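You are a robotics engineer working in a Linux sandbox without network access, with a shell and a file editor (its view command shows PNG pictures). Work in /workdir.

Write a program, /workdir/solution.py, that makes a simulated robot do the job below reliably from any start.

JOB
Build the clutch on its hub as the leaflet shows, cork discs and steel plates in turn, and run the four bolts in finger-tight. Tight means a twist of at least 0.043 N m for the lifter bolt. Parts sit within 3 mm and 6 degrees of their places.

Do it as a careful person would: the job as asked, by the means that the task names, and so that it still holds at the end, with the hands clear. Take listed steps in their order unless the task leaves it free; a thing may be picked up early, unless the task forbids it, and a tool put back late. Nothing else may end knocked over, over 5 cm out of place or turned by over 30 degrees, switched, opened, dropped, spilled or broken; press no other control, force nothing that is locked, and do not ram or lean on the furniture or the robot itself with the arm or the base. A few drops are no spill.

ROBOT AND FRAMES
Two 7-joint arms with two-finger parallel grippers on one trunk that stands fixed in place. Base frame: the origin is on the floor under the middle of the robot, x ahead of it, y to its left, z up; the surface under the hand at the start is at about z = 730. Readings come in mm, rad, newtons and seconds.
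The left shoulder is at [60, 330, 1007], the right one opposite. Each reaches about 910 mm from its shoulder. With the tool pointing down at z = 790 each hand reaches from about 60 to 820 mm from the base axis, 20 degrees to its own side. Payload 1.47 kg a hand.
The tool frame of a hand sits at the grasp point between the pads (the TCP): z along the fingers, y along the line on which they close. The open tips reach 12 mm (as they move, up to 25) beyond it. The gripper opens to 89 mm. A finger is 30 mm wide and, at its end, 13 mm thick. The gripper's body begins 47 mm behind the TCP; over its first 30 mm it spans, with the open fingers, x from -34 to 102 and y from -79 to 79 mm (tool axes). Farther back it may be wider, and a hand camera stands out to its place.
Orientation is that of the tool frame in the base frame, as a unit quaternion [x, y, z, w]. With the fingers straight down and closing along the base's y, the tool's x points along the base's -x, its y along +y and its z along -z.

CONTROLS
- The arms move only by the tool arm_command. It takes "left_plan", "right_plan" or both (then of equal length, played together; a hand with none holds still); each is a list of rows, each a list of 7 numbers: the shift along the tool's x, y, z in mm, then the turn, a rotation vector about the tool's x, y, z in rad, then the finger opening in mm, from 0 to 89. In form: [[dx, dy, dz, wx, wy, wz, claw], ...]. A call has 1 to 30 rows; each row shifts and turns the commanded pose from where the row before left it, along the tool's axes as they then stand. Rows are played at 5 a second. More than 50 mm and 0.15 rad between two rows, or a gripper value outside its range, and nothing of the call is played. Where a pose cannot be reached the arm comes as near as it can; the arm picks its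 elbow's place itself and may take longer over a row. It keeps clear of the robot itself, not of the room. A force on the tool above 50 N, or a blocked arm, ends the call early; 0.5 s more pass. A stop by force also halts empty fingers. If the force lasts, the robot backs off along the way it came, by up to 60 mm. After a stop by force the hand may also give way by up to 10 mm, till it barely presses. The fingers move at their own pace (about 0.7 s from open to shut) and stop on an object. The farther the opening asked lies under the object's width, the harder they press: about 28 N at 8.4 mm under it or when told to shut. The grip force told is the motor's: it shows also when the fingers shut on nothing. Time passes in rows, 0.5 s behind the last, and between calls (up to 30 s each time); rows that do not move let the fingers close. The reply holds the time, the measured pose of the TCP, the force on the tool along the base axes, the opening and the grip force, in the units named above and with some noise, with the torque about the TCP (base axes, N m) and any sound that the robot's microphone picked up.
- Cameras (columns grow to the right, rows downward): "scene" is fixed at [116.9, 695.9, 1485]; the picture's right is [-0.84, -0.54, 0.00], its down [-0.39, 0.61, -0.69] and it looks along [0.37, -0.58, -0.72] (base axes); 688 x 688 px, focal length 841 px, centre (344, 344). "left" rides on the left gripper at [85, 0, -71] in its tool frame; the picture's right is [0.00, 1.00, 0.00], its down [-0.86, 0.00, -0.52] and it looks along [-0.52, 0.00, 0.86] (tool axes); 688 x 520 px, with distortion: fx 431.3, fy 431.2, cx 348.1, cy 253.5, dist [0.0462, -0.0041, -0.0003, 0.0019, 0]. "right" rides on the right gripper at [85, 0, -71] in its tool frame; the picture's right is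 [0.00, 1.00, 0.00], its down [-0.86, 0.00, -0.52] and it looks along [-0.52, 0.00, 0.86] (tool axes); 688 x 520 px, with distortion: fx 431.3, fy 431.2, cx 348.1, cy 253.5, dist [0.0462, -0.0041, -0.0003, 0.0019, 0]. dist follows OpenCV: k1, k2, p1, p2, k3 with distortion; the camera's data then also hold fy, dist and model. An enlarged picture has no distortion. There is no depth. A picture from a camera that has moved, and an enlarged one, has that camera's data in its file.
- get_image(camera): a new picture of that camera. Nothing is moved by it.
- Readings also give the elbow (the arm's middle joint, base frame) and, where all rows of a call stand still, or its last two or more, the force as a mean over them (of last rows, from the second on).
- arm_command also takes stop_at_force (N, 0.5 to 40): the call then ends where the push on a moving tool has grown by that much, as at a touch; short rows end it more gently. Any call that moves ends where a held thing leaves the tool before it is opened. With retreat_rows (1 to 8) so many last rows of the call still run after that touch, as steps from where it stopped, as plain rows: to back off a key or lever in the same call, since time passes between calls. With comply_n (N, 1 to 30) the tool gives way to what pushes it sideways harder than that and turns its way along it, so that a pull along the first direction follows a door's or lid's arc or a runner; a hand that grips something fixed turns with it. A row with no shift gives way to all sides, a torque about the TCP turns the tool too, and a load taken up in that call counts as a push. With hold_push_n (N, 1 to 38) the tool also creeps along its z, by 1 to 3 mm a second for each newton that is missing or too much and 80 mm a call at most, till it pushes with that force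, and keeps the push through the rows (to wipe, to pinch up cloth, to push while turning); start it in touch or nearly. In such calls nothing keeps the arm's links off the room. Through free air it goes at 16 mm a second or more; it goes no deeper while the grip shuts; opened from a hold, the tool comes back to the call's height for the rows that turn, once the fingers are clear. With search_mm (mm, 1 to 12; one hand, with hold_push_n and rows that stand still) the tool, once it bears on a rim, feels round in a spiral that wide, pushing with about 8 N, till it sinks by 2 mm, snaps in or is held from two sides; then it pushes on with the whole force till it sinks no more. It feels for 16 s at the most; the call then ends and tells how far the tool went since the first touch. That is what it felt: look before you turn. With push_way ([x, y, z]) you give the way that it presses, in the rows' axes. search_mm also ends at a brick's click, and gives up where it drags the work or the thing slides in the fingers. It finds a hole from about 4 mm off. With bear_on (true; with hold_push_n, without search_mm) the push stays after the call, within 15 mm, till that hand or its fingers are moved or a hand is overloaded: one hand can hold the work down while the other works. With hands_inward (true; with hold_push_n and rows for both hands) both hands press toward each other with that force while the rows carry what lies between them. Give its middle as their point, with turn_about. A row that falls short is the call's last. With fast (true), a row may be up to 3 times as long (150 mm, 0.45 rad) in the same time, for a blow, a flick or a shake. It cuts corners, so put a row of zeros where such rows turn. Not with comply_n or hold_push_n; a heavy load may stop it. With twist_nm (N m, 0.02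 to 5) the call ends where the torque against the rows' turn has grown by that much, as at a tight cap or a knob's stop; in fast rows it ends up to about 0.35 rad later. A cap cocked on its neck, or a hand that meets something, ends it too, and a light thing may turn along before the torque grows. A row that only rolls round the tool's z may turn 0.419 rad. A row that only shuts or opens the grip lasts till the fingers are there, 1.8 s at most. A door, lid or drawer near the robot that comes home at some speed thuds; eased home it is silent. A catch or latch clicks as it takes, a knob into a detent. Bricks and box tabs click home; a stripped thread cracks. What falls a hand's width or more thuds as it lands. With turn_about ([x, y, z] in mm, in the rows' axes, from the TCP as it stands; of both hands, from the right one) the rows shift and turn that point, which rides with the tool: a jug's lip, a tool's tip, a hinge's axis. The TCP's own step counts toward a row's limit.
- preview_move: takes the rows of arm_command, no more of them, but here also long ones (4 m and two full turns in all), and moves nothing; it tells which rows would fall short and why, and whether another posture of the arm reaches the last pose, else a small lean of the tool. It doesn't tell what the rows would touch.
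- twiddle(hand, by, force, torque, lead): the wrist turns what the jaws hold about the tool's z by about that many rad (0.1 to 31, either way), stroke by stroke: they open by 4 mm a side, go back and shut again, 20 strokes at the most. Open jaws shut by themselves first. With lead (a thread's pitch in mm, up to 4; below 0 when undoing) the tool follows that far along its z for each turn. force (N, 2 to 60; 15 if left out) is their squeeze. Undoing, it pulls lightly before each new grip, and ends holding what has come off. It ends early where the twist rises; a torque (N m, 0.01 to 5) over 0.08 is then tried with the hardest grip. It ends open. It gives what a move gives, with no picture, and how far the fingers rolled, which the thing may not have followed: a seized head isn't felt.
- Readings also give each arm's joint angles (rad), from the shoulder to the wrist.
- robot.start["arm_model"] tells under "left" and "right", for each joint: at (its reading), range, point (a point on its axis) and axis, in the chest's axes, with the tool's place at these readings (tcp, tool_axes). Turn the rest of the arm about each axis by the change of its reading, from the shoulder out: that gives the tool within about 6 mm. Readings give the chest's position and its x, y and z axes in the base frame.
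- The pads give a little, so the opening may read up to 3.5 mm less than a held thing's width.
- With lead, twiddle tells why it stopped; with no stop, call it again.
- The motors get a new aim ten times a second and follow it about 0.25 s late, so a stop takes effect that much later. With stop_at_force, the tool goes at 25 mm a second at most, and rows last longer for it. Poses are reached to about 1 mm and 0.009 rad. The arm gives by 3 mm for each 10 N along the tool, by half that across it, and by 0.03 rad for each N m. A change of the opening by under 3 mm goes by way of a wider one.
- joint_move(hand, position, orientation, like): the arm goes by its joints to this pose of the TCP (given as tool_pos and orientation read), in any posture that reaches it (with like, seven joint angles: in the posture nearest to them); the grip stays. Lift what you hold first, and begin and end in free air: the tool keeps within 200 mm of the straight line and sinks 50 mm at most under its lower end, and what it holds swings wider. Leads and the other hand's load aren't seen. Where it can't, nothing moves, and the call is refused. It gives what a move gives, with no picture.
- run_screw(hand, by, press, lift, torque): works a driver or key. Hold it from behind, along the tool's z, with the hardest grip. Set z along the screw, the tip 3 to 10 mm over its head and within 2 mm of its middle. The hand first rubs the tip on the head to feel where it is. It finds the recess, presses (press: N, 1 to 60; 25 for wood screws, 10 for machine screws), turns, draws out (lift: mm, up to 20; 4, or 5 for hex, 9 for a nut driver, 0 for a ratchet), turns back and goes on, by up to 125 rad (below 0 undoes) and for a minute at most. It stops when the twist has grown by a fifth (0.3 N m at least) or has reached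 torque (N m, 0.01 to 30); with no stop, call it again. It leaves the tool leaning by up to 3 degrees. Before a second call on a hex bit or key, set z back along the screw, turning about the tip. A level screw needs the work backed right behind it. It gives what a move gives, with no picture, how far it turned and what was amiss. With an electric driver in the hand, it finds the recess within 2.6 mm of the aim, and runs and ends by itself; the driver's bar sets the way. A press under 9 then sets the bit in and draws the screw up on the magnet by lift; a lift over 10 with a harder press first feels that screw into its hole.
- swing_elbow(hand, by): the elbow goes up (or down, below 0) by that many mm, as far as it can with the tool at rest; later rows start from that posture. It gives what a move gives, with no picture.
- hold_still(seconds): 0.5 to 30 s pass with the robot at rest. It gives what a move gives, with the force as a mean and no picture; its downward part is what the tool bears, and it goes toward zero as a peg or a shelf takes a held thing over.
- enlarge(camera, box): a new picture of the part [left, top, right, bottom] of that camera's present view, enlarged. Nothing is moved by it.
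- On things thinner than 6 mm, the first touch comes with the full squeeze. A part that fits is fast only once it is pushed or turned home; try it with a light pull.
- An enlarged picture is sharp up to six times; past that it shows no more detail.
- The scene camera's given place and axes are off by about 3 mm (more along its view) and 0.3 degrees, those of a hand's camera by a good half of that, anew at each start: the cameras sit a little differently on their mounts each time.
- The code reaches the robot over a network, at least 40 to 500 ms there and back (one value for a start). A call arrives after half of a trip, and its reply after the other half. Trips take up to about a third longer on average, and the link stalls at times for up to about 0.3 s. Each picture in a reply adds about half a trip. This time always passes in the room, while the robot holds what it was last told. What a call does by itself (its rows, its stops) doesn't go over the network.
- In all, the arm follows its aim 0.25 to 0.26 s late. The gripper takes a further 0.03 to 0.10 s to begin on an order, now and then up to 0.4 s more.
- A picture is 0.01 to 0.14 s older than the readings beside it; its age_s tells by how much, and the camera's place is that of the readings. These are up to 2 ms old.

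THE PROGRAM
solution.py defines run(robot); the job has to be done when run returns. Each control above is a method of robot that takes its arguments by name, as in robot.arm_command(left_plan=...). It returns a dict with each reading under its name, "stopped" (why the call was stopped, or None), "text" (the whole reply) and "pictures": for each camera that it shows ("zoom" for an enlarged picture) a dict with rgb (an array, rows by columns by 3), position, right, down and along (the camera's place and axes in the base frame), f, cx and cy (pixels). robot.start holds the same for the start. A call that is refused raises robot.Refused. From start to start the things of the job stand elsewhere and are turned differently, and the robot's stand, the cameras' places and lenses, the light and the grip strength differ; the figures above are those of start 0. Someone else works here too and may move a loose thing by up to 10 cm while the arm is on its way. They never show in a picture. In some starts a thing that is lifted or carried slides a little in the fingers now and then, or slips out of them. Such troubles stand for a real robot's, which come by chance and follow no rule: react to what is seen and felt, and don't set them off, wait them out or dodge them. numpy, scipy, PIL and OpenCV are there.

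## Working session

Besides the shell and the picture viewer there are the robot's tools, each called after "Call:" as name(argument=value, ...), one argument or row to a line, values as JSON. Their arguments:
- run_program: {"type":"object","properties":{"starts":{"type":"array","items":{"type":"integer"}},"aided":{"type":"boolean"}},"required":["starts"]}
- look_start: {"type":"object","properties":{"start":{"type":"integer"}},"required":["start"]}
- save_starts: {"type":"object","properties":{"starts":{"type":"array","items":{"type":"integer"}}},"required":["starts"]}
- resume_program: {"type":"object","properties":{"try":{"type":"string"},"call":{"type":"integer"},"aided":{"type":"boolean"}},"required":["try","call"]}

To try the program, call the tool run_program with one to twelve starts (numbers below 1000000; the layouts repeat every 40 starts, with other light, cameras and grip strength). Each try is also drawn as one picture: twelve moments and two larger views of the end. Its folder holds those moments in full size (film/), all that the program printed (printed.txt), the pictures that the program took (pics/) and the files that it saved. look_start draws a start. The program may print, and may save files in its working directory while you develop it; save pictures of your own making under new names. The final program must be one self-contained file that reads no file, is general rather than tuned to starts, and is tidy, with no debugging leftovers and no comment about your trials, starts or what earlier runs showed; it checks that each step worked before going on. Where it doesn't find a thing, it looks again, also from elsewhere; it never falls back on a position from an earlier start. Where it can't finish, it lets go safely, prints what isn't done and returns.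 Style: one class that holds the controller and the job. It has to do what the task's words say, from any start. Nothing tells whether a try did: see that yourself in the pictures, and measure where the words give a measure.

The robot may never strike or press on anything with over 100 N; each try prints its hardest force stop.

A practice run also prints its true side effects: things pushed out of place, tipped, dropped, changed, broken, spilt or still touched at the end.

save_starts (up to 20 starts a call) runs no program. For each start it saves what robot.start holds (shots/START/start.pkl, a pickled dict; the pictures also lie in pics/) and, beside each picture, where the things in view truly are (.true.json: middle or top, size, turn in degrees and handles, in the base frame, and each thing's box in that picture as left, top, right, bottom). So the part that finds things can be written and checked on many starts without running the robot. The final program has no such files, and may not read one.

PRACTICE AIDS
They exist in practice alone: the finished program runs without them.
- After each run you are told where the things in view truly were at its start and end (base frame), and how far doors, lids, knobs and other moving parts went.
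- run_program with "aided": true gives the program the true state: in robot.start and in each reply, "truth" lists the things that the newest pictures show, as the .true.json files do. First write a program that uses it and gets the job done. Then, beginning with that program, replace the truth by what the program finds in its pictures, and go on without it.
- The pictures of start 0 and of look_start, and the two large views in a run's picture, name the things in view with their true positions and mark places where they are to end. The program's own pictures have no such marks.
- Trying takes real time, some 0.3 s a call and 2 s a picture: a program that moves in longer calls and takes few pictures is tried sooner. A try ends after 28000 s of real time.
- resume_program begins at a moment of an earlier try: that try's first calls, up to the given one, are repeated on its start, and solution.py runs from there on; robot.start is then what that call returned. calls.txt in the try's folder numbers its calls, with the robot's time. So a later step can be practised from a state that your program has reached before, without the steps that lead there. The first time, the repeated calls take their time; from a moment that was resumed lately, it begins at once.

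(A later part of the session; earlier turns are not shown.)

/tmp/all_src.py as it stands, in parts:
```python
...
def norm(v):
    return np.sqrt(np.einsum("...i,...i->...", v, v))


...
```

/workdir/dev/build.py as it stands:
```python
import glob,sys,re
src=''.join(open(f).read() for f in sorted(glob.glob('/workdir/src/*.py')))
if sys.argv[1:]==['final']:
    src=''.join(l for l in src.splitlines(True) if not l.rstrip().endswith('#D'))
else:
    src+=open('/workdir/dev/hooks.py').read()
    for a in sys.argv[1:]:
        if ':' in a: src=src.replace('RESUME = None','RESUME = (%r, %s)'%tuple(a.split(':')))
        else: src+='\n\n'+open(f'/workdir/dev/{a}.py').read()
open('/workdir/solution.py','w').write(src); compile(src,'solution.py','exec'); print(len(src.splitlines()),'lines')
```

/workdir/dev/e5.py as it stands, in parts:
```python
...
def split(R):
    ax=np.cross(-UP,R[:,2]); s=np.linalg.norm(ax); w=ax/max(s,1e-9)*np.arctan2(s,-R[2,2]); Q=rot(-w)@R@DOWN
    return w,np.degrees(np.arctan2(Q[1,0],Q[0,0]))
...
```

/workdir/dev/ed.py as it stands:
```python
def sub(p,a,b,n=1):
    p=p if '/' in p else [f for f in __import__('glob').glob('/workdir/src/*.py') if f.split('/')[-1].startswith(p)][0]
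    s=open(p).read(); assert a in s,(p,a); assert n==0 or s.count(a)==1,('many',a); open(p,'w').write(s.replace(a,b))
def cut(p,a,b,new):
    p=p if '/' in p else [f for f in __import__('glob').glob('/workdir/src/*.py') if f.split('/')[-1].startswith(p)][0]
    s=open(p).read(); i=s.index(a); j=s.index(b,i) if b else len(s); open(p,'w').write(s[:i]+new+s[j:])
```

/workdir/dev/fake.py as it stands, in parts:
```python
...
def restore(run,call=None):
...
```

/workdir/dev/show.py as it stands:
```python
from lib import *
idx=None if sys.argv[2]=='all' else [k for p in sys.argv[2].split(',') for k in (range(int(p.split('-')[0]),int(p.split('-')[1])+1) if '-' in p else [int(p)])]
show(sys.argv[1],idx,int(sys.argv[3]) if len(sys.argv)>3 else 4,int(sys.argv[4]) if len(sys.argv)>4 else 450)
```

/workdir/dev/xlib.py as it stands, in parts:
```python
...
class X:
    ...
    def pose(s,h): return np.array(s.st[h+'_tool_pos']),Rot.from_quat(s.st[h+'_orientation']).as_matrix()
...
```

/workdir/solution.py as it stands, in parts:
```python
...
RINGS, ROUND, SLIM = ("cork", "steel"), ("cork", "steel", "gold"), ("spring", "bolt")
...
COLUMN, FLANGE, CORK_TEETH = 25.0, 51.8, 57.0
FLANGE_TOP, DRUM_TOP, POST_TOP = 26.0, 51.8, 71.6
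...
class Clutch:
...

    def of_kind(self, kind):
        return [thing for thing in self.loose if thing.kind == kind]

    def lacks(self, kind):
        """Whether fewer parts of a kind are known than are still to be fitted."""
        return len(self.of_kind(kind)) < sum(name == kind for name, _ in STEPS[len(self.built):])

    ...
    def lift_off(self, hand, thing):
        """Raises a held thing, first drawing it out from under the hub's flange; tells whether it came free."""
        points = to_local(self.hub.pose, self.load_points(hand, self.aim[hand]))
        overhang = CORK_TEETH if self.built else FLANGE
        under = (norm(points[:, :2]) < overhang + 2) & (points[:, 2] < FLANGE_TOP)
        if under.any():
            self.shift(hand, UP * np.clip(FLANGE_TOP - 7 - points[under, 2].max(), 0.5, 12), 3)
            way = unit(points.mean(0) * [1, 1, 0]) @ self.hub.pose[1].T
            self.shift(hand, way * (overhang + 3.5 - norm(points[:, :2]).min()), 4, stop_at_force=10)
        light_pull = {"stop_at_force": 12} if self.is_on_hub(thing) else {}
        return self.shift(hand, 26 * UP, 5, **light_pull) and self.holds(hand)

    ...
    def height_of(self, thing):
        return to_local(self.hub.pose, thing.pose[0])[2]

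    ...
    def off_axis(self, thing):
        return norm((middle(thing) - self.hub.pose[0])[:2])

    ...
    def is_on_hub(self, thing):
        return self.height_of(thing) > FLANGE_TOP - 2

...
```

View /workdir/runs/074_start5/pics/000_right.png

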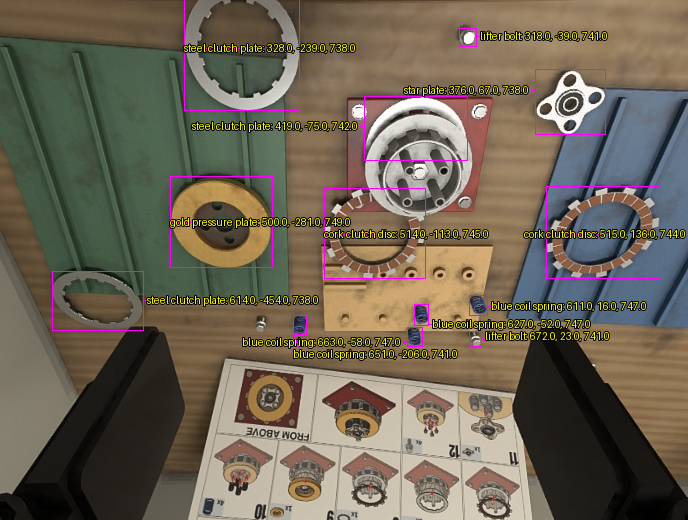

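```bash
cd /workdir; python3 - <<'EOF'
import json
for c in ('scene','right'):
    d=json.load(open(f'/workdir/shots/5/pics/000_{c}.true.json'))
    for t in (d if isinstance(d,list) else d.get('things',d)):
        if 'steel' in str(t) or 'hub' in str(t): print(c,str(t)[:200])
EOF
grep -n "inspect.* (33, 40)" runs/058_start45/log.txt | head -5; cd dev; timeout 100 python3 show.py 058_start45 6,8,75 3 460
```

```text
scene {'name': 'steel clutch plate', 'centre': [614.0, -454.0, 738.0], 'size': [102.0, 102.0, 2.0], 'yaw': -84.0, 'tilt': 8, 'foot_top_z': [730.0, 747.0], 'box': [564, 310, 609, 354]}
scene {'name': 'steel clutch plate', 'centre': [328.0, -239.0, 738.0], 'size': [102.0, 102.0, 2.0], 'yaw': -75.0, 'tilt': 10, 'foot_top_z': [726.0, 749.0], 'box': [423, 400, 474, 450]}
scene {'name': 'steel clutch plate', 'centre': [419.0, -75.0, 742.0], 'size': [102.0, 102.0, 2.0], 'yaw': 169.0, 'tilt': 3, 'foot_top_z': [737.0, 746.0], 'box': [363, 352, 411, 382]}
right {'name': 'steel clutch plate', 'centre': [614.0, -454.0, 738.0], 'size': [102.0, 102.0, 2.0], 'yaw': -84.0, 'tilt': 8, 'foot_top_z': [730.0, 747.0], 'box': [52, 271, 143, 330]}
right {'name': 'steel clutch plate', 'centre': [328.0, -239.0, 738.0], 'size': [102.0, 102.0, 2.0], 'yaw': -75.0, 'tilt': 10, 'foot_top_z': [726.0, 749.0], 'box': [184, -16, 299, 110]}
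right {'name': 'steel clutch plate', 'centre': [419.0, -75.0, 742.0], 'size': [102.0, 102.0, 2.0], 'yaw': 169.0, 'tilt': 3, 'foot_top_z': [737.0, 746.0], 'box': [364, 96, 467, 160]}
128:[89/73] inspect right [412.69 -57.04 746.  ] 210 (33, 40)
134:[94/76] inspect right [412.2  -92.02 746.  ] 210 (33, 40)
140:[98/79] inspect right [447.72 -92.32 746.  ] 210 (33, 40)
147:[103/83] inspect right [447.68 -57.08 746.  ] 210 (33, 40)
```

```bash
cd /workdir/dev; timeout 60 python3 -u - <<'EOF'
from ed import *
sub('o_find','''    def of_kind(self, kind):
        return [thing for thing in self.loose if thing.kind == kind]
''','''    def is_trapped(self, thing):
        """Whether a disc or plate lies round the hub's column, where the flange keeps it from coming off."""
        return thing.kind in RINGS and self.off_axis(thing) < COLUMN and self.height_of(thing) < FLANGE_TOP - 10

    def of_kind(self, kind):
        return [thing for thing in self.loose if thing.kind == kind and not self.is_trapped(thing)]
''')
sub('p_handle','''if self.is_on_hub(thing) else {}''','''if under.any() or self.is_on_hub(thing) else {}''')
EOF
cd /workdir; python3 dev/build.py final; awk 'length>120' solution.py | wc -l; python3 -c "import ast;ast.parse(open('solution.py').read())"; cp -r src src_bak_0420; cp solution.py dev/final_0420.py; cd dev; timeout 100 python3 -u - <<'EOF'
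from fake import *
c=restore('073_start224',642)
print([ (k,len(c.of_kind(k)),c.lacks(k)) for k in ('cork','steel','bolt')], hasattr(c,'is_trapped'))
t=Record(kind='steel',pose=(c.hub.pose[0]+[11,0,3],np.eye(3))); print(c.is_trapped(t))
t=Record(kind='cork',pose=(c.hub.pose[0]+[1,0,25],np.eye(3))); print(c.is_trapped(t))
EOF
cd /workdir; cmp solution.py dev/final_0420.py; grep -c "#D" solution.py
```

```text
2351 lines
0
[('cork', 0, False), ('steel', 0, False), ('bolt', 3, False)] True
True
False
0
```

Call:
run_program(
  starts=[240,241,242,243,244,245,246,247,248,249,250,251],
)

```text
start 240: the program ran to its end; ended at 1645 s after 858 calls; force stops 0; side effects: none; picture: runs/075_start240/film.png
truly, at the start (base frame, mm): cork clutch disc middle [474.0, 383.0, 744.0], turned 106.0 degrees; steel clutch plate middle [481.0, -411.0, 741.0], turned -176.0 degrees; cork clutch disc middle [396.0, 196.0, 744.0], turned 178.0 degrees; steel clutch plate middle [370.0, -107.0, 738.0], turned -40.0 degrees; cork clutch disc middle [597.0, 355.0, 741.0], turned -44.0 degrees; steel clutch plate middle [563.0, -309.0, 741.0], turned -100.0 degrees; cork clutch disc middle [503.0, 240.0, 744.0], turned -172.0 degrees; gold pressure plate middle [418.0, -262.0, 749.0], turned 74.0 degrees; blue coil spring middle [515.0, -84.0, 741.0], turned -16.0 degrees; blue coil spring middle [641.0, -110.0, 747.0], turned 123.0 degrees; blue coil spring middle [672.0, 117.0, 741.0], turned -106.0 degrees; blue coil spring middle [618.0, 57.0, 747.0], turned -165.0 degrees; star plate middle [493.0, 38.0, 743.0], turned 93.0 degrees; lifter bolt middle [718.0, -96.0, 741.0], turned 109.0 degrees; lifter bolt middle [332.0, 49.0, 741.0], turned 38.0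 degrees; lifter bolt middle [709.0, -281.0, 741.0], turned 83.0 degrees
truly, at the end (base frame, mm): cork clutch disc middle [430.0, -26.0, 775.0], turned 90.0 degrees; steel clutch plate middle [430.0, -26.0, 778.0], turned -90.0 degrees; cork clutch disc middle [430.0, -26.0, 766.0], turned 150.0 degrees; steel clutch plate middle [429.0, -25.0, 769.0], turned 0.0 degrees; cork clutch disc middle [430.0, -25.0, 780.0], turned -60.0 degrees; steel clutch plate middle [431.0, -25.0, 773.0], turned -89.0 degrees; cork clutch disc middle [429.0, -25.0, 771.0], turned 150.0 degrees; gold pressure plate middle [430.0, -25.0, 788.0], turned 90.0 degrees; blue coil spring middle [445.0, -11.0, 795.0], turned -18.0 degrees; blue coil spring middle [414.0, -10.0, 795.0], turned 151.0 degrees; blue coil spring middle [445.0, -40.0, 795.0], turned -135.0 degrees; blue coil spring middle [414.0, -40.0, 795.0], turned -178.0 degrees; star plate middle [430.0, -25.0, 810.0], turned -2.0 degrees; lifter bolt middle [415.0, -10.0, 809.0], turned -110.0 degrees; lifter bolt middle [445.0, -10.0, 809.0], turned 164.0 degrees; lifter bolt middle [445.0, -40.0, 809.0], turned -117.0 degrees
The clutch is built and its four bolts are finger-tight.

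start 241: the program ran to its end; ended at 1657 s after 951 calls; force stops 0; side effects: none; picture: runs/075_start241/film.png
truly, at the start (base frame, mm): cork clutch disc middle [495.0, 381.0, 741.0], turned 31.0 degrees; steel clutch plate middle [439.0, -312.0, 739.0], turned -18.0 degrees; cork clutch disc middle [685.0, 368.0, 742.0], turned -111.0 degrees; steel clutch plate middle [727.0, -372.0, 740.0], turned -78.0 degrees; cork clutch disc middle [584.0, 282.0, 743.0], turned -70.0 degrees; steel clutch plate middle [439.0, -233.0, 739.0], turned -51.0 degrees; cork clutch disc middle [706.0, 202.0, 741.0], turned 146.0 degrees; gold pressure plate middle [556.0, -282.0, 749.0], turned -129.0 degrees; blue coil spring middle [611.0, -79.0, 738.0], turned 89.0 degrees; blue coil spring middle [510.0, 14.0, 749.0], turned -20.0 degrees; blue coil spring middle [512.0, 72.0, 741.0], turned 9.0 degrees; blue coil spring middle [765.0, -209.0, 741.0], turned -126.0 degrees; star plate middle [454.0, 156.0, 747.0], turned -179.0 degrees; lifter bolt middle [418.0, -52.0, 741.0], turned 162.0 degrees; lifter bolt middle [555.0, 72.0, 741.0], turned 14.0 degrees; lifter bolt middle [428.0, -89.0, 741.0], turned 87.0 degrees
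truly, at the end (base frame, mm): cork clutch disc middle [529.0, -25.0, 775.0], turned -60.0 degrees; steel clutch plate middle [530.0, -24.0, 769.0], turned 60.0 degrees; cork clutch disc middle [530.0, -25.0, 780.0], turned -180.0 degrees; steel clutch plate middle [530.0, -25.0, 778.0], turned -59.0 degrees; cork clutch disc middle [530.0, -26.0, 771.0], turned -62.0 degrees; steel clutch plate middle [530.0, -26.0, 773.0], turned -2.0 degrees; cork clutch disc middle [530.0, -26.0, 766.0], turned 120.0 degrees; gold pressure plate middle [530.0, -25.0, 788.0], turned -91.0 degrees; blue coil spring middle [515.0, -10.0, 795.0], turned 137.0 degrees; blue coil spring middle [546.0, -40.0, 795.0], turned -71.0 degrees; blue coil spring middle [545.0, -10.0, 795.0], turned 4.0 degrees; blue coil spring middle [515.0, -40.0, 795.0], turned -112.0 degrees; star plate middle [531.0, -26.0, 810.0], turned 90.0 degrees; lifter bolt middle [515.0, -40.0, 809.0], turned -43.0 degrees; lifter bolt middle [545.0, -10.0, 810.0], turned -69.0 degrees; lifter bolt middle [545.0, -40.0, 809.0], turned 67.0 degrees
The clutch is built and its four bolts are finger-tight.

start 242: the program ran to its end; ended at 1635 s after 799 calls; force stops 0; side effects: none; picture: runs/075_start242/film.png
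truly, at the start (base frame, mm): cork clutch disc middle [578.0, 321.0, 744.0], turned -1.0 degrees; steel clutch plate middle [450.0, -232.0, 740.0], turned 147.0 degrees; cork clutch disc middle [598.0, 193.0, 744.0], turned -76.0 degrees; steel clutch plate middle [460.0, -377.0, 741.0], turned 15.0 degrees; cork clutch disc middle [775.0, 375.0, 739.0], turned 9.0 degrees; steel clutch plate middle [616.0, -164.0, 741.0], turned 92.0 degrees; cork clutch disc middle [700.0, 293.0, 744.0], turned 43.0 degrees; gold pressure plate middle [609.0, -308.0, 747.0], turned -87.0 degrees; blue coil spring middle [779.0, -188.0, 741.0], turned -140.0 degrees; blue coil spring middle [564.0, 80.0, 741.0], turned -49.0 degrees; blue coil spring middle [438.0, 82.0, 741.0], turned 180.0 degrees; blue coil spring middle [609.0, -33.0, 738.0], turned -91.0 degrees; star plate middle [495.0, -108.0, 739.0], turned 126.0 degrees; lifter bolt middle [707.0, -135.0, 736.0], turned 167.0 degrees; lifter bolt middle [799.0, -249.0, 741.0], turned -11.0 degrees; lifter bolt middle [788.0, -104.0, 741.0], turned 1.0 degrees
truly, at the end (base frame, mm): cork clutch disc middle [529.0, -26.0, 771.0], turned -30.0 degrees; steel clutch plate middle [531.0, -25.0, 773.0], turned -151.0 degrees; cork clutch disc middle [530.0, -24.0, 766.0], turned -150.0 degrees; steel clutch plate middle [530.0, -26.0, 778.0], turned 62.0 degrees; cork clutch disc middle [530.0, -25.0, 780.0], turned -30.0 degrees; steel clutch plate middle [530.0, -24.0, 769.0], turned 90.0 degrees; cork clutch disc middle [530.0, -24.0, 775.0], turned 30.0 degrees; gold pressure plate middle [530.0, -25.0, 788.0], turned 1.0 degrees; blue coil spring middle [514.0, -39.0, 795.0], turned -113.0 degrees; blue coil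 spring middle [544.0, -9.0, 795.0], turned -50.0 degrees; blue coil spring middle [514.0, -11.0, 795.0], turned -175.0 degrees; blue coil spring middle [544.0, -40.0, 795.0], turned 152.0 degrees; star plate middle [530.0, -25.0, 810.0], turned 179.0 degrees; lifter bolt middle [545.0, -40.0, 809.0], turned 172.0 degrees; lifter bolt middle [515.0, -10.0, 810.0], turned -40.0 degrees; lifter bolt middle [515.0, -40.0, 810.0], turned 15.0 degrees
The clutch is built and its four bolts are finger-tight.

start 243: the program ran to its end; ended at 1579 s after 824 calls; force stops 0; side effects: none; picture: runs/075_start243/film.png
truly, at the start (base frame, mm): cork clutch disc middle [406.0, 357.0, 738.0], turned -126.0 degrees; steel clutch plate middle [344.0, 0.0, 737.0], turned 56.0 degrees; cork clutch disc middle [316.0, 153.0, 741.0], turned -10.0 degrees; steel clutch plate middle [555.0, -438.0, 741.0], turned 13.0 degrees; cork clutch disc middle [309.0, -21.0, 739.0], turned 81.0 degrees; steel clutch plate middle [376.0, -467.0, 740.0], turned -121.0 degrees; cork clutch disc middle [512.0, 123.0, 744.0], turned -49.0 degrees; gold pressure plate middle [384.0, -310.0, 749.0], turned -24.0 degrees; blue coil spring middle [468.0, -137.0, 741.0], turned 44.0 degrees; blue coil spring middle [626.0, -205.0, 741.0], turned 70.0 degrees; blue coil spring middle [619.0, 93.0, 741.0], turned -12.0 degrees; blue coil spring middle [539.0, -35.0, 747.0], turned -131.0 degrees; star plate middle [539.0, -254.0, 746.0], turned -4.0 degrees; lifter bolt middle [633.0, 200.0, 741.0], turned 17.0 degrees; lifter bolt middle [478.0, -48.0, 741.0], turned -142.0 degrees; lifter bolt middle [342.0, -176.0, 740.0], turned -57.0 degrees
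truly, at the end (base frame, mm): cork clutch disc middle [379.0, -75.0, 780.0], turned 151.0 degrees; steel clutch plate middle [380.0, -75.0, 769.0], turned 30.0 degrees; cork clutch disc middle [380.0, -75.0, 771.0], turned -60.0 degrees; steel clutch plate middle [380.0, -75.0, 773.0], turned 30.0 degrees; cork clutch disc middle [380.0, -75.0, 766.0], turned 180.0 degrees; cork clutch disc middle [380.0, -74.0, 775.0], turned -61.0 degrees; gold pressure plate middle [380.0, -75.0, 788.0], turned 0.0 degrees; blue coil spring middle [395.0, -60.0, 795.0], turned 51.0 degrees; blue coil spring middle [366.0, -60.0, 795.0], turned 98.0 degrees; blue coil spring middle [395.0, -90.0, 795.0], turned -26.0 degrees; blue coil spring middle [366.0, -89.0, 795.0], turned -133.0 degrees; star plate middle [381.0, -75.0, 810.0], turned 1.0 degrees; lifter bolt middle [395.0, -90.0, 809.0], turned 21.0 degrees; lifter bolt middle [365.0, -90.0, 809.0], turned 74.0 degrees; lifter bolt middle [395.0, -60.0, 810.0], turned 166.0 degrees; lifter bolt middle [365.0, -60.0, 809.0], turned -47.0 degrees
The clutch is built and its four bolts are finger-tight.

start 244: the program ran to its end; ended at 1269 s after 704 calls; force stops 0; side effects: none; picture: runs/075_start244/film.png
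truly, at the start (base frame, mm): cork clutch disc middle [384.0, 368.0, 741.0], turned -100.0 degrees; steel clutch plate middle [567.0, -282.0, 744.0], turned -158.0 degrees; cork clutch disc middle [371.0, 77.0, 741.0], turned 89.0 degrees; steel clutch plate middle [543.0, -406.0, 744.0], turned 46.0 degrees; cork clutch disc middle [640.0, 357.0, 741.0], turned -73.0 degrees; steel clutch plate middle [431.0, -322.0, 744.0], turned 144.0 degrees; cork clutch disc middle [539.0, 291.0, 743.0], turned 21.0 degrees; gold pressure plate middle [380.0, -123.0, 746.0], turned 117.0 degrees; blue coil spring middle [654.0, 42.0, 747.0], turned 126.0 degrees; blue coil spring middle [539.0, 39.0, 747.0], turned 51.0 degrees; blue coil spring middle [518.0, -125.0, 741.0], turned 71.0 degrees; blue coil spring middle [655.0, -11.0, 747.0], turned -105.0 degrees; star plate middle [412.0, 184.0, 744.0], turned 88.0 degrees; lifter bolt middle [679.0, -143.0, 741.0], turned 132.0 degrees; lifter bolt middle [687.0, 199.0, 741.0], turned -57.0 degrees; lifter bolt middle [474.0, -129.0, 741.0], turned -83.0 degrees
truly, at the end (base frame, mm): cork clutch disc middle [430.0, -26.0, 775.0], turned -150.0 degrees; steel clutch plate middle [430.0, -26.0, 769.0], turned -180.0 degrees; cork clutch disc middle [430.0, -25.0, 766.0], turned 90.0 degrees; steel clutch plate middle [430.0, -25.0, 778.0], turned 60.0 degrees; cork clutch disc middle [430.0, -24.0, 780.0], turned -90.0 degrees; steel clutch plate middle [431.0, -25.0, 773.0], turned 150.0 degrees; cork clutch disc middle [430.0, -26.0, 771.0], turned 30.0 degrees; gold pressure plate middle [430.0, -25.0, 788.0], turned 90.0 degrees; blue coil spring middle [446.0, -40.0, 795.0], turned 100.0 degrees; blue coil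 spring middle [444.0, -10.0, 795.0], turned 47.0 degrees; blue coil spring middle [415.0, -40.0, 795.0], turned 72.0 degrees; blue coil spring middle [415.0, -10.0, 795.0], turned -93.0 degrees; star plate middle [429.0, -25.0, 810.0], turned 0.0 degrees; lifter bolt middle [415.0, -40.0, 809.0], turned -55.0 degrees; lifter bolt middle [445.0, -40.0, 809.0], turned 67.0 degrees; lifter bolt middle [445.0, -10.0, 810.0], turned -104.0 degrees
The clutch is built and its four bolts are finger-tight.

start 245: the program ran to its end; ended at 427 s after 315 calls; force stops 0; side effects: none; picture: runs/075_start245/film.png
truly, at the start (base frame, mm): cork clutch disc middle [404.0, 369.0, 738.0], turned -64.0 degrees; steel clutch plate middle [614.0, -454.0, 738.0], turned -84.0 degrees; cork clutch disc middle [514.0, -113.0, 745.0], turned -67.0 degrees; steel clutch plate middle [328.0, -239.0, 738.0], turned -75.0 degrees; cork clutch disc middle [522.0, 321.0, 743.0], turned 138.0 degrees; steel clutch plate middle [419.0, -75.0, 742.0], turned 169.0 degrees; cork clutch disc middle [515.0, 136.0, 744.0], turned -73.0 degrees; gold pressure plate middle [500.0, -281.0, 749.0], turned 145.0 degrees; blue coil spring middle [611.0, 16.0, 747.0], turned -75.0 degrees; blue coil spring middle [663.0, -58.0, 747.0], turned -51.0 degrees; blue coil spring middle [651.0, -206.0, 741.0], turned 125.0 degrees; blue coil spring middle [627.0, -52.0, 747.0], turned 172.0 degrees; star plate middle [376.0, 67.0, 738.0], turned -121.0 degrees; lifter bolt middle [672.0, 23.0, 741.0], turned 138.0 degrees; lifter bolt middle [720.0, 184.0, 741.0], turned -174.0 degrees; lifter bolt middle [318.0, -39.0, 741.0], turned 90.0 degrees
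truly, at the end (base frame, mm): cork clutch disc middle [404.0, 369.0, 738.0], turned -64.0 degrees; cork clutch disc middle [430.0, -76.0, 766.0], turned -59.0 degrees; cork clutch disc middle [429.0, -74.0, 775.0], turned 60.0 degrees; steel clutch plate middle [420.0, -75.0, 739.0], turned 170.0 degrees; cork clutch disc middle [430.0, -75.0, 771.0], turned -59.0 degrees; gold pressure plate middle [500.0, -281.0, 749.0], turned 145.0 degrees; blue coil spring middle [609.0, 17.0, 747.0], turned -75.0 degrees; blue coil spring middle [661.0, -58.0, 747.0], turned -51.0 degrees; blue coil spring middle [651.0, -206.0, 741.0], turned 125.0 degrees; blue coil spring middle [625.0, -51.0, 747.0], turned 172.0 degrees; star plate middle [376.0, 67.0, 738.0], turned -121.0 degrees; lifter bolt middle [672.0, 23.0, 741.0], turned 138.0 degrees; lifter bolt middle [720.0, 184.0, 741.0], turned -174.0 degrees; lifter bolt middle [318.0, -39.0, 741.0], turned 90.0 degrees; lifter bolt middle [649.0, -255.0, 741.0], turned 68.0 degrees
Not done: these parts are not fitted: steel plate, cork disc, pressure plate, spring, spring, spring, spring, star plate, bolt, bolt, bolt, bolt.

start 246: the program ran to its end; ended at 1935 s after 1081 calls; force stops 0; side effects: none; picture: runs/075_start246/film.png
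truly, at the start (base frame, mm): cork clutch disc middle [554.0, 251.0, 744.0], turned -32.0 degrees; steel clutch plate middle [602.0, -233.0, 744.0], turned -151.0 degrees; cork clutch disc middle [448.0, 148.0, 740.0], turned 36.0 degrees; steel clutch plate middle [679.0, -242.0, 745.0], turned 14.0 degrees; cork clutch disc middle [643.0, 384.0, 739.0], turned 126.0 degrees; steel clutch plate middle [735.0, -219.0, 742.0], turned 9.0 degrees; cork clutch disc middle [638.0, 129.0, 743.0], turned -134.0 degrees; gold pressure plate middle [724.0, -445.0, 745.0], turned 52.0 degrees; blue coil spring middle [602.0, -89.0, 741.0], turned -5.0 degrees; blue coil spring middle [522.0, 64.0, 738.0], turned -180.0 degrees; blue coil spring middle [766.0, -54.0, 747.0], turned -44.0 degrees; star plate middle [569.0, -276.0, 748.0], turned 64.0 degrees; lifter bolt middle [751.0, 63.0, 746.0], turned -104.0 degrees; lifter bolt middle [506.0, -85.0, 749.0], turned -131.0 degrees; lifter bolt middle [460.0, -117.0, 741.0], turned 76.0 degrees; ribbed drain board middle [590.0, 243.0, 736.0], turned -90.0 degrees
truly, at the end (base frame, mm): cork clutch disc middle [530.0, -24.0, 771.0], turned -31.0 degrees; steel clutch plate middle [530.0, -25.0, 778.0], turned -150.0 degrees; cork clutch disc middle [530.0, -24.0, 766.0], turned 90.0 degrees; steel clutch plate middle [530.0, -25.0, 773.0], turned -1.0 degrees; cork clutch disc middle [529.0, -24.0, 780.0], turned 58.0 degrees; steel clutch plate middle [530.0, -24.0, 769.0], turned 89.0 degrees; cork clutch disc middle [530.0, -24.0, 775.0], turned -150.0 degrees; gold pressure plate middle [530.0, -26.0, 788.0], turned 90.0 degrees; blue coil spring middle [515.0, -41.0, 795.0], turned -58.0 degrees; blue coil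 spring middle [545.0, -40.0, 795.0], turned 29.0 degrees; blue coil spring middle [515.0, -10.0, 795.0], turned 131.0 degrees; blue coil spring middle [545.0, -10.0, 795.0], turned -24.0 degrees; star plate middle [530.0, -25.0, 810.0], turned 2.0 degrees; lifter bolt middle [545.0, -10.0, 810.0], turned 17.0 degrees; lifter bolt middle [545.0, -40.0, 809.0], turned 99.0 degrees; lifter bolt middle [515.0, -10.0, 809.0], turned 41.0 degrees
The clutch is built and its four bolts are finger-tight.

start 247: the program ran to its end; ended at 1914 s after 1007 calls; force stops 0; side effects: none; picture: runs/075_start247/film.png
truly, at the start (base frame, mm): cork clutch disc middle [451.0, 362.0, 739.0], turned 120.0 degrees; steel clutch plate middle [404.0, -199.0, 738.0], turned 45.0 degrees; cork clutch disc middle [494.0, -188.0, 742.0], turned -138.0 degrees; steel clutch plate middle [508.0, -165.0, 744.0], turned -14.0 degrees; cork clutch disc middle [548.0, 189.0, 743.0], turned -120.0 degrees; steel clutch plate middle [628.0, -375.0, 743.0], turned -5.0 degrees; cork clutch disc middle [411.0, -9.0, 737.0], turned -93.0 degrees; gold pressure plate middle [408.0, -326.0, 747.0], turned 75.0 degrees; blue coil spring middle [738.0, 205.0, 741.0], turned -123.0 degrees; blue coil spring middle [500.0, -28.0, 749.0], turned 31.0 degrees; blue coil spring middle [501.0, 41.0, 741.0], turned 148.0 degrees; blue coil spring middle [558.0, 4.0, 741.0], turned 93.0 degrees; star plate middle [575.0, -470.0, 742.0], turned -169.0 degrees; lifter bolt middle [544.0, 45.0, 741.0], turned 150.0 degrees; lifter bolt middle [753.0, -166.0, 741.0], turned 125.0 degrees; lifter bolt middle [707.0, 120.0, 741.0], turned 148.0 degrees
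truly, at the end (base frame, mm): cork clutch disc middle [480.0, -75.0, 780.0], turned 30.0 degrees; steel clutch plate middle [480.0, -75.0, 773.0], turned 61.0 degrees; cork clutch disc middle [480.0, -75.0, 771.0], turned -149.0 degrees; steel clutch plate middle [480.0, -74.0, 769.0], turned 29.0 degrees; cork clutch disc middle [480.0, -74.0, 766.0], turned -121.0 degrees; steel clutch plate middle [480.0, -75.0, 778.0], turned 0.0 degrees; cork clutch disc middle [480.0, -75.0, 775.0], turned -60.0 degrees; gold pressure plate middle [480.0, -74.0, 788.0], turned 91.0 degrees; blue coil spring middle [466.0, -59.0, 795.0], turned -169.0 degrees; blue coil spring middle [496.0, -89.0, 795.0], turned 64.0 degrees; blue coil spring middle [466.0, -89.0, 795.0], turned 145.0 degrees; blue coil spring middle [495.0, -60.0, 795.0], turned 90.0 degrees; star plate middle [481.0, -75.0, 810.0], turned -179.0 degrees; lifter bolt middle [495.0, -60.0, 809.0], turned 31.0 degrees; lifter bolt middle [465.0, -90.0, 809.0], turned -84.0 degrees; lifter bolt middle [465.0, -60.0, 809.0], turned -144.0 degrees
The clutch is built and its four bolts are finger-tight.

start 248: the program ran to its end; ended at 1808 s after 1080 calls; force stops 0; side effects: none; picture: runs/075_start248/film.png
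truly, at the start (base frame, mm): cork clutch disc middle [553.0, 146.0, 744.0], turned 45.0 degrees; steel clutch plate middle [293.0, -39.0, 738.0], turned 121.0 degrees; cork clutch disc middle [375.0, 208.0, 744.0], turned -26.0 degrees; steel clutch plate middle [340.0, -320.0, 744.0], turned 79.0 degrees; cork clutch disc middle [512.0, 266.0, 741.0], turned -45.0 degrees; steel clutch plate middle [532.0, -547.0, 738.0], turned 36.0 degrees; cork clutch disc middle [558.0, -3.0, 745.0], turned 33.0 degrees; gold pressure plate middle [369.0, -484.0, 749.0], turned -71.0 degrees; blue coil spring middle [462.0, -130.0, 738.0], turned -90.0 degrees; blue coil spring middle [627.0, -290.0, 741.0], turned 145.0 degrees; blue coil spring middle [289.0, -233.0, 741.0], turned 55.0 degrees; blue coil spring middle [607.0, -161.0, 747.0], turned -74.0 degrees; star plate middle [430.0, 9.0, 739.0], turned 109.0 degrees; lifter bolt middle [392.0, -173.0, 749.0], turned -9.0 degrees; lifter bolt middle [562.0, -106.0, 746.0], turned -135.0 degrees; lifter bolt middle [427.0, -48.0, 741.0], turned 133.0 degrees
truly, at the end (base frame, mm): cork clutch disc middle [380.0, -125.0, 771.0], turned 31.0 degrees; steel clutch plate middle [380.0, -124.0, 769.0], turned 120.0 degrees; cork clutch disc middle [380.0, -124.0, 775.0], turned -27.0 degrees; cork clutch disc middle [379.0, -126.0, 780.0], turned -150.0 degrees; cork clutch disc middle [381.0, -125.0, 766.0], turned 0.0 degrees; gold pressure plate middle [380.0, -125.0, 788.0], turned 0.0 degrees; blue coil spring middle [395.0, -141.0, 795.0], turned -27.0 degrees; blue coil spring middle [364.0, -111.0, 795.0], turned 147.0 degrees; blue coil spring middle [395.0, -111.0, 795.0], turned 83.0 degrees; blue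 coil spring middle [365.0, -140.0, 795.0], turned -58.0 degrees; star plate middle [380.0, -126.0, 810.0], turned 90.0 degrees; lifter bolt middle [365.0, -110.0, 809.0], turned 62.0 degrees; lifter bolt middle [365.0, -140.0, 809.0], turned 36.0 degrees; lifter bolt middle [395.0, -110.0, 809.0], turned -95.0 degrees; lifter bolt middle [395.0, -140.0, 809.0], turned -53.0 degrees
The clutch is built and its four bolts are finger-tight.

start 249: the program ran to its end; ended at 1804 s after 1156 calls; force stops 0; side effects: none; picture: runs/075_start249/film.png
truly, at the start (base frame, mm): cork clutch disc middle [434.0, 156.0, 744.0], turned -90.0 degrees; steel clutch plate middle [393.0, -123.0, 740.0], turned 73.0 degrees; cork clutch disc middle [526.0, -100.0, 744.0], turned -179.0 degrees; steel clutch plate middle [456.0, -203.0, 744.0], turned 63.0 degrees; cork clutch disc middle [514.0, 403.0, 735.0], turned -53.0 degrees; steel clutch plate middle [585.0, -410.0, 741.0], turned -120.0 degrees; cork clutch disc middle [436.0, 302.0, 744.0], turned -134.0 degrees; gold pressure plate middle [413.0, -247.0, 751.0], turned 48.0 degrees; blue coil spring middle [507.0, 14.0, 738.0], turned -90.0 degrees; blue coil spring middle [447.0, 11.0, 749.0], turned 99.0 degrees; blue coil spring middle [408.0, 14.0, 749.0], turned 105.0 degrees; blue coil spring middle [703.0, 28.0, 741.0], turned -75.0 degrees; star plate middle [553.0, -445.0, 739.0], turned -147.0 degrees; lifter bolt middle [686.0, 244.0, 741.0], turned 126.0 degrees; lifter bolt middle [376.0, -30.0, 749.0], turned -103.0 degrees; lifter bolt middle [336.0, 3.0, 741.0], turned -140.0 degrees
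truly, at the end (base frame, mm): cork clutch disc middle [430.0, -26.0, 780.0], turned 90.0 degrees; steel clutch plate middle [430.0, -25.0, 769.0], turned 90.0 degrees; cork clutch disc middle [430.0, -25.0, 766.0], turned 180.0 degrees; steel clutch plate middle [430.0, -25.0, 773.0], turned 61.0 degrees; cork clutch disc middle [430.0, -24.0, 775.0], turned -150.0 degrees; steel clutch plate middle [430.0, -25.0, 778.0], turned -60.0 degrees; cork clutch disc middle [430.0, -25.0, 771.0], turned -149.0 degrees; gold pressure plate middle [431.0, -25.0, 788.0], turned 91.0 degrees; blue coil spring middle [445.0, -40.0, 795.0], turned -65.0 degrees; blue coil spring middle [446.0, -10.0, 795.0], turned 153.0 degrees; blue coil spring middle [415.0, -10.0, 795.0], turned -46.0 degrees; blue coil spring middle [415.0, -40.0, 795.0], turned -112.0 degrees; star plate middle [431.0, -25.0, 810.0], turned -90.0 degrees; lifter bolt middle [415.0, -10.0, 809.0], turned 172.0 degrees; lifter bolt middle [445.0, -40.0, 809.0], turned 95.0 degrees; lifter bolt middle [445.0, -10.0, 809.0], turned -30.0 degrees
The clutch is built and its four bolts are finger-tight.

start 250: the program ran to its end; ended at 1396 s after 848 calls; force stops 0; side effects: none; picture: runs/075_start250/film.png
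truly, at the start (base frame, mm): cork clutch disc middle [412.0, 331.0, 739.0], turned 160.0 degrees; steel clutch plate middle [303.0, -203.0, 743.0], turned 164.0 degrees; cork clutch disc middle [328.0, 69.0, 741.0], turned -18.0 degrees; steel clutch plate middle [343.0, -241.0, 740.0], turned 128.0 degrees; cork clutch disc middle [531.0, 346.0, 735.0], turned 150.0 degrees; steel clutch plate middle [331.0, -184.0, 742.0], turned -137.0 degrees; cork clutch disc middle [485.0, 187.0, 744.0], turned 1.0 degrees; gold pressure plate middle [409.0, -450.0, 749.0], turned 99.0 degrees; blue coil spring middle [635.0, 141.0, 741.0], turned 162.0 degrees; blue coil spring middle [393.0, -37.0, 749.0], turned -19.0 degrees; blue coil spring middle [654.0, -438.0, 741.0], turned -73.0 degrees; star plate middle [284.0, -270.0, 741.0], turned 75.0 degrees; lifter bolt middle [566.0, -100.0, 746.0], turned 79.0 degrees; lifter bolt middle [451.0, -171.0, 741.0], turned 76.0 degrees; lifter bolt middle [477.0, 13.0, 741.0], turned -144.0 degrees; lifter bolt middle [454.0, -119.0, 741.0], turned -99.0 degrees
truly, at the end (base frame, mm): cork clutch disc middle [380.0, -75.0, 771.0], turned 60.0 degrees; steel clutch plate middle [380.0, -75.0, 769.0], turned 150.0 degrees; cork clutch disc middle [380.0, -75.0, 766.0], turned 30.0 degrees; steel clutch plate middle [380.0, -76.0, 778.0], turned 89.0 degrees; cork clutch disc middle [380.0, -76.0, 775.0], turned 60.0 degrees; steel clutch plate middle [380.0, -75.0, 773.0], turned -120.0 degrees; cork clutch disc middle [380.0, -75.0, 780.0], turned 0.0 degrees; gold pressure plate middle [380.0, -75.0, 788.0], turned -180.0 degrees; blue coil spring middle [396.0, -60.0, 795.0], turned 119.0 degrees; blue coil spring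 middle [365.0, -59.0, 795.0], turned -39.0 degrees; blue coil spring middle [396.0, -90.0, 795.0], turned 102.0 degrees; blue coil spring middle [365.0, -90.0, 795.0], turned -68.0 degrees; star plate middle [380.0, -75.0, 810.0], turned -180.0 degrees; lifter bolt middle [395.0, -90.0, 809.0], turned -117.0 degrees; lifter bolt middle [365.0, -90.0, 809.0], turned -105.0 degrees; lifter bolt middle [365.0, -60.0, 809.0], turned -138.0 degrees
The clutch is built and its four bolts are finger-tight.

start 251: the program ran to its end; ended at 2010 s after 946 calls; force stops 0; side effects: none; picture: runs/075_start251/film.png
truly, at the start (base frame, mm): cork clutch disc middle [388.0, 379.0, 739.0], turned 6.0 degrees; steel clutch plate middle [291.0, -238.0, 738.0], turned 169.0 degrees; cork clutch disc middle [388.0, 125.0, 744.0], turned -157.0 degrees; steel clutch plate middle [551.0, -428.0, 744.0], turned -109.0 degrees; cork clutch disc middle [689.0, 218.0, 731.0], turned -93.0 degrees; steel clutch plate middle [310.0, -348.0, 738.0], turned -128.0 degrees; cork clutch disc middle [465.0, 263.0, 742.0], turned -168.0 degrees; gold pressure plate middle [416.0, -282.0, 749.0], turned -28.0 degrees; blue coil spring middle [382.0, -38.0, 749.0], turned -28.0 degrees; blue coil spring middle [429.0, -159.0, 741.0], turned 147.0 degrees; blue coil spring middle [639.0, -109.0, 741.0], turned -103.0 degrees; blue coil spring middle [627.0, 81.0, 741.0], turned 61.0 degrees; star plate middle [593.0, -239.0, 741.0], turned -10.0 degrees; lifter bolt middle [587.0, -20.0, 746.0], turned 134.0 degrees; lifter bolt middle [337.0, 45.0, 736.0], turned -11.0 degrees; lifter bolt middle [277.0, -87.0, 741.0], turned 65.0 degrees
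truly, at the end (base frame, mm): cork clutch disc middle [380.0, -75.0, 780.0], turned -90.0 degrees; steel clutch plate middle [381.0, -74.0, 769.0], turned -150.0 degrees; cork clutch disc middle [380.0, -75.0, 766.0], turned -149.0 degrees; steel clutch plate middle [381.0, -75.0, 778.0], turned -119.0 degrees; cork clutch disc middle [381.0, -75.0, 775.0], turned -180.0 degrees; cork clutch disc middle [379.0, -75.0, 771.0], turned 180.0 degrees; gold pressure plate middle [380.0, -74.0, 788.0], turned 1.0 degrees; blue coil spring middle [396.0, -89.0, 795.0], turned -140.0 degrees; blue coil spring middle [365.0, -59.0, 795.0], turned -144.0 degrees; blue coil spring middle [396.0, -60.0, 795.0], turned -71.0 degrees; blue coil spring middle [366.0, -90.0, 795.0], turned 28.0 degrees; star plate middle [381.0, -74.0, 810.0], turned 0.0 degrees; lifter bolt middle [365.0, -90.0, 809.0], turned -64.0 degrees; lifter bolt middle [365.0, -60.0, 809.0], turned 163.0 degrees; lifter bolt middle [395.0, -90.0, 809.0], turned 49.0 degrees; lifter bolt middle [395.0, -60.0, 809.0], turned -54.0 degrees
The clutch is built and its four bolts are finger-tight.
```

```bash
cd /workdir; cmp solution.py dev/final_0420.py && cmp solution.py runs/075_start251/solution.py && echo same; ls runs/075_start242 runs/075_start242/film; tail -3 runs/075_start242/calls.txt; grep -vc "^[0-9]* [0-9.]* s [a-z_]*$" runs/075_start2*/calls.txt; timeout 100 python3 - <<'EOF'
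import glob,cv2,numpy as np
tiles=[]
for s in range(240,252):
    f=sorted(glob.glob(f'/workdir/runs/075_start{s}/pics/*.png')+glob.glob(f'/workdir/runs/075_start{s}/pics/*.jpg'),key=lambda p:int(p.split('/')[-1].split('_')[0]))
    im=cv2.resize(cv2.imread(f[-1]),(400,302)); cv2.putText(im,str(s),(5,24),0,0.8,(0,255,255),2); tiles.append(im)
cv2.imwrite('/workdir/view/last_pics.png',np.vstack([np.hstack(tiles[k:k+4]) for k in (0,4,8)]))
EOF
```

```text
same
runs/075_start242:
calls.txt
film
film.png
pics
printed.txt
solution.py

runs/075_start242/film:
00_0s.png
01_51s.png
02_98s.png
03_143s.png
04_230s.png
05_366s.png
06_569s.png
07_741s.png
08_920s.png
09_1083s.png
10_1342s.png
11_1635s.png
797 1630.1 s enlarge
798 1631.6 s arm_command
799 1634.4 s joint_move
runs/075_start240/calls.txt:0
runs/075_start241/calls.txt:0
runs/075_start242/calls.txt:0
runs/075_start243/calls.txt:0
runs/075_start244/calls.txt:0
runs/075_start245/calls.txt:0
runs/075_start246/calls.txt:0
runs/075_start247/calls.txt:0
runs/075_start248/calls.txt:0
runs/075_start249/calls.txt:0
runs/075_start250/calls.txt:0
runs/075_start251/calls.txt:0
```

View /workdir/view/last_pics.png

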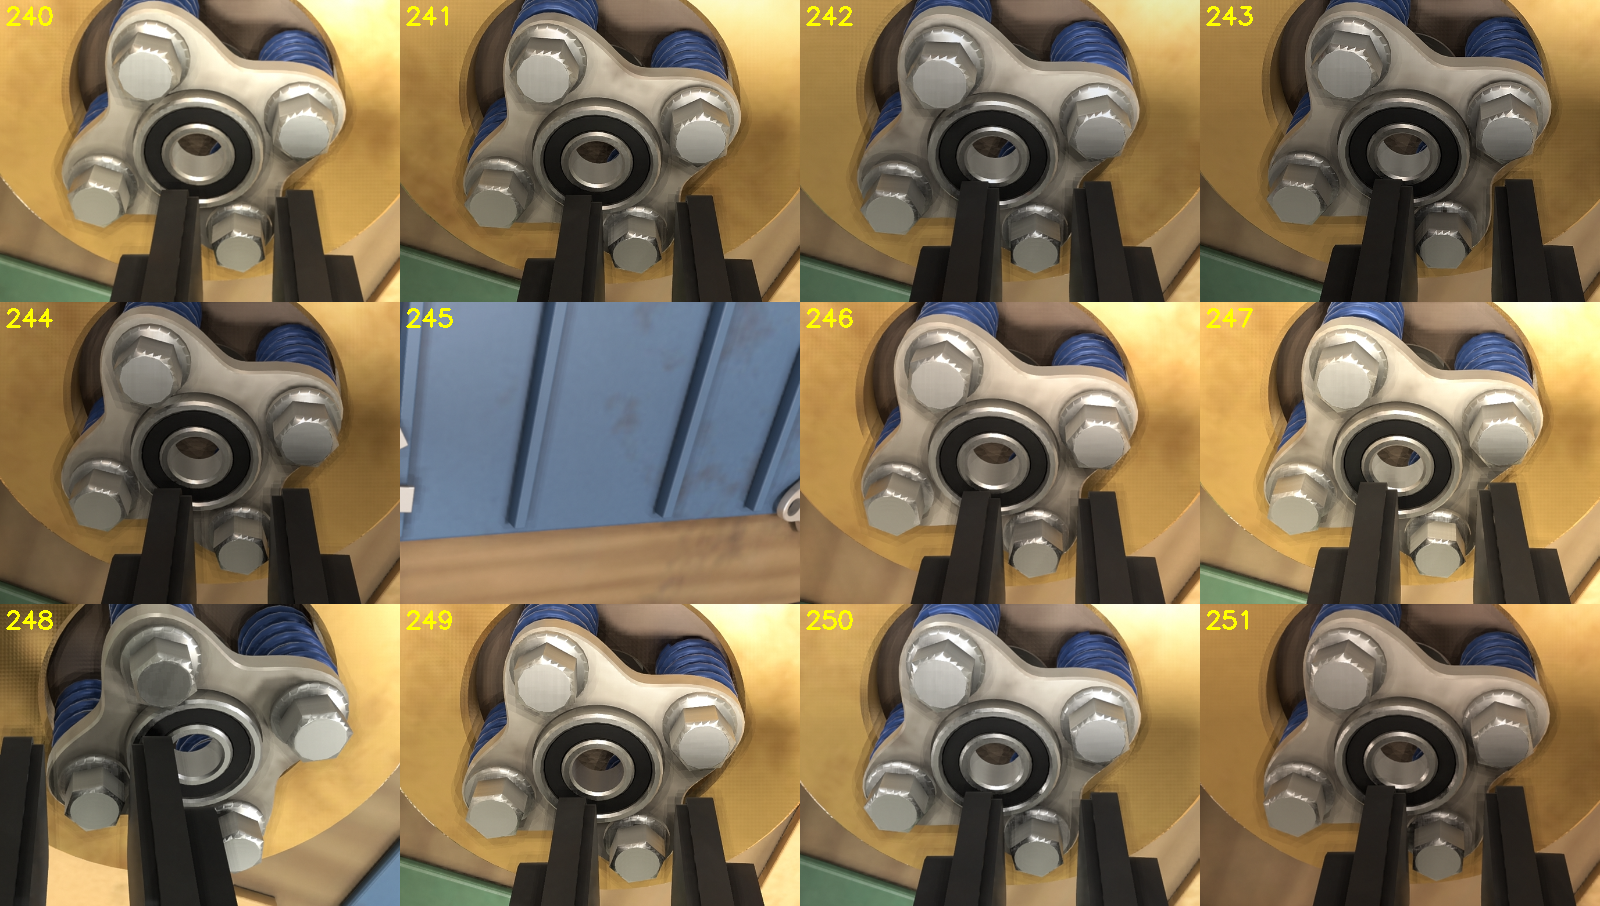

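View /workdir/runs/075_start248/film.png

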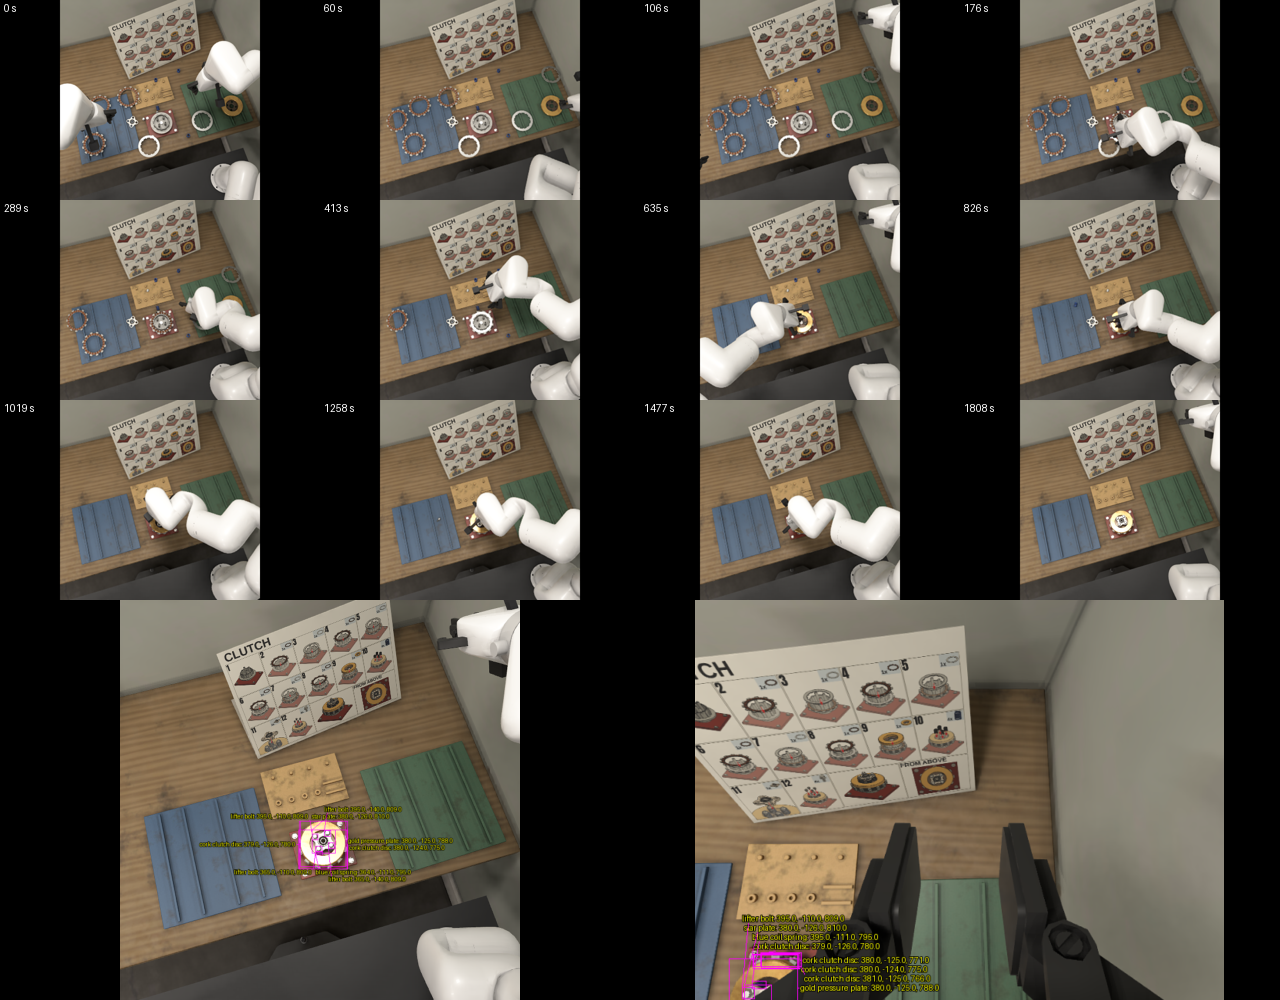

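```bash
cd /workdir; ls runs/075_start242/pics | sed -n 1,8p; cat $(ls runs/075_start242/pics/*.json | sed -n 20p) | cut -c1-500; echo; timeout 200 python3 - <<'EOF'
import glob,json,re,os
import numpy as np
for run in sorted(glob.glob('/workdir/runs/073_start*'))+sorted(glob.glob('/workdir/runs/075_start*')):
    fs=sorted((f for f in glob.glob(run+'/pics/*.json') if 'true' not in f),key=lambda p:int(os.path.basename(p).split('_')[0]))
    hits=[];prev=None
    for f in fs:
        d=json.load(open(f)); p=np.array(d['position']); n=int(os.path.basename(f).split('_')[0])
        new=prev is None or np.linalg.norm(p-prev)>8
        if new and n>4 and min(abs(p[2]-z) for z in (1060,1048.8))<4.5: hits.append(n)
        prev=p
    truth=''
    if os.path.exists(run+'/log.txt'):
        L=open(run+'/log.txt').read().splitlines()
        truth=([re.match(r'\[\d+/(\d+)\]',l).group(1) for l in L if 'inspect' in l and ' 330 ' in l],'LOST',sum(' LOST' in l for l in L))
    print(run[-12:],hits,truth)
EOF
```

```text
000_left.json
000_left.png
000_right.json
000_right.png
000_scene.json
000_scene.png
003_zoom.json
003_zoom.png
{"position": [735.8, -134.0, 1120.8], "right": [-0.4982, -0.8671, -0.001], "down": [-0.8563, 0.4918, 0.1581], "along": [-0.1366, 0.0796, -0.9874], "f": 1627.2, "cx": -6.5, "cy": 148.8, "age_s": 0.031}

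073_start200 [353, 438, 446, 546] (['155', '187', '235'], 'LOST', 1)
073_start204 [505] (['214'], 'LOST', 0)
073_start212 [268, 881] (['132', '357'], 'LOST', 1)
073_start217 [] ([], 'LOST', 0)
073_start221 [427, 457, 462, 488] (['178', '192', '206'], 'LOST', 0)
073_start222 [] ([], 'LOST', 0)
073_start224 [] ([], 'LOST', 0)
073_start229 [] ([], 'LOST', 0)
073_start232 [164, 742, 926] (['94', '203', '314', '384'], 'LOST', 3)
073_start235 [438, 520, 615, 623, 652] (['188', '222', '261', '281'], 'LOST', 0)
073_start236 [379] (['163'], 'LOST', 2)
073_start237 [503, 510] (['220'], 'LOST', 0)
075_start240 [557, 597] 
075_start241 [530, 538, 896] 
075_start242 [] 
075_start243 [] 
075_start244 [] 
075_start245 [] 
075_start246 [759, 764] 
075_start247 [639, 645, 672, 678] 
075_start248 [509, 517, 578, 612, 619, 649, 656] 
075_start249 [701, 708, 732, 809, 815] 
075_start250 [459, 579, 586] 
075_start251 [559] 
```

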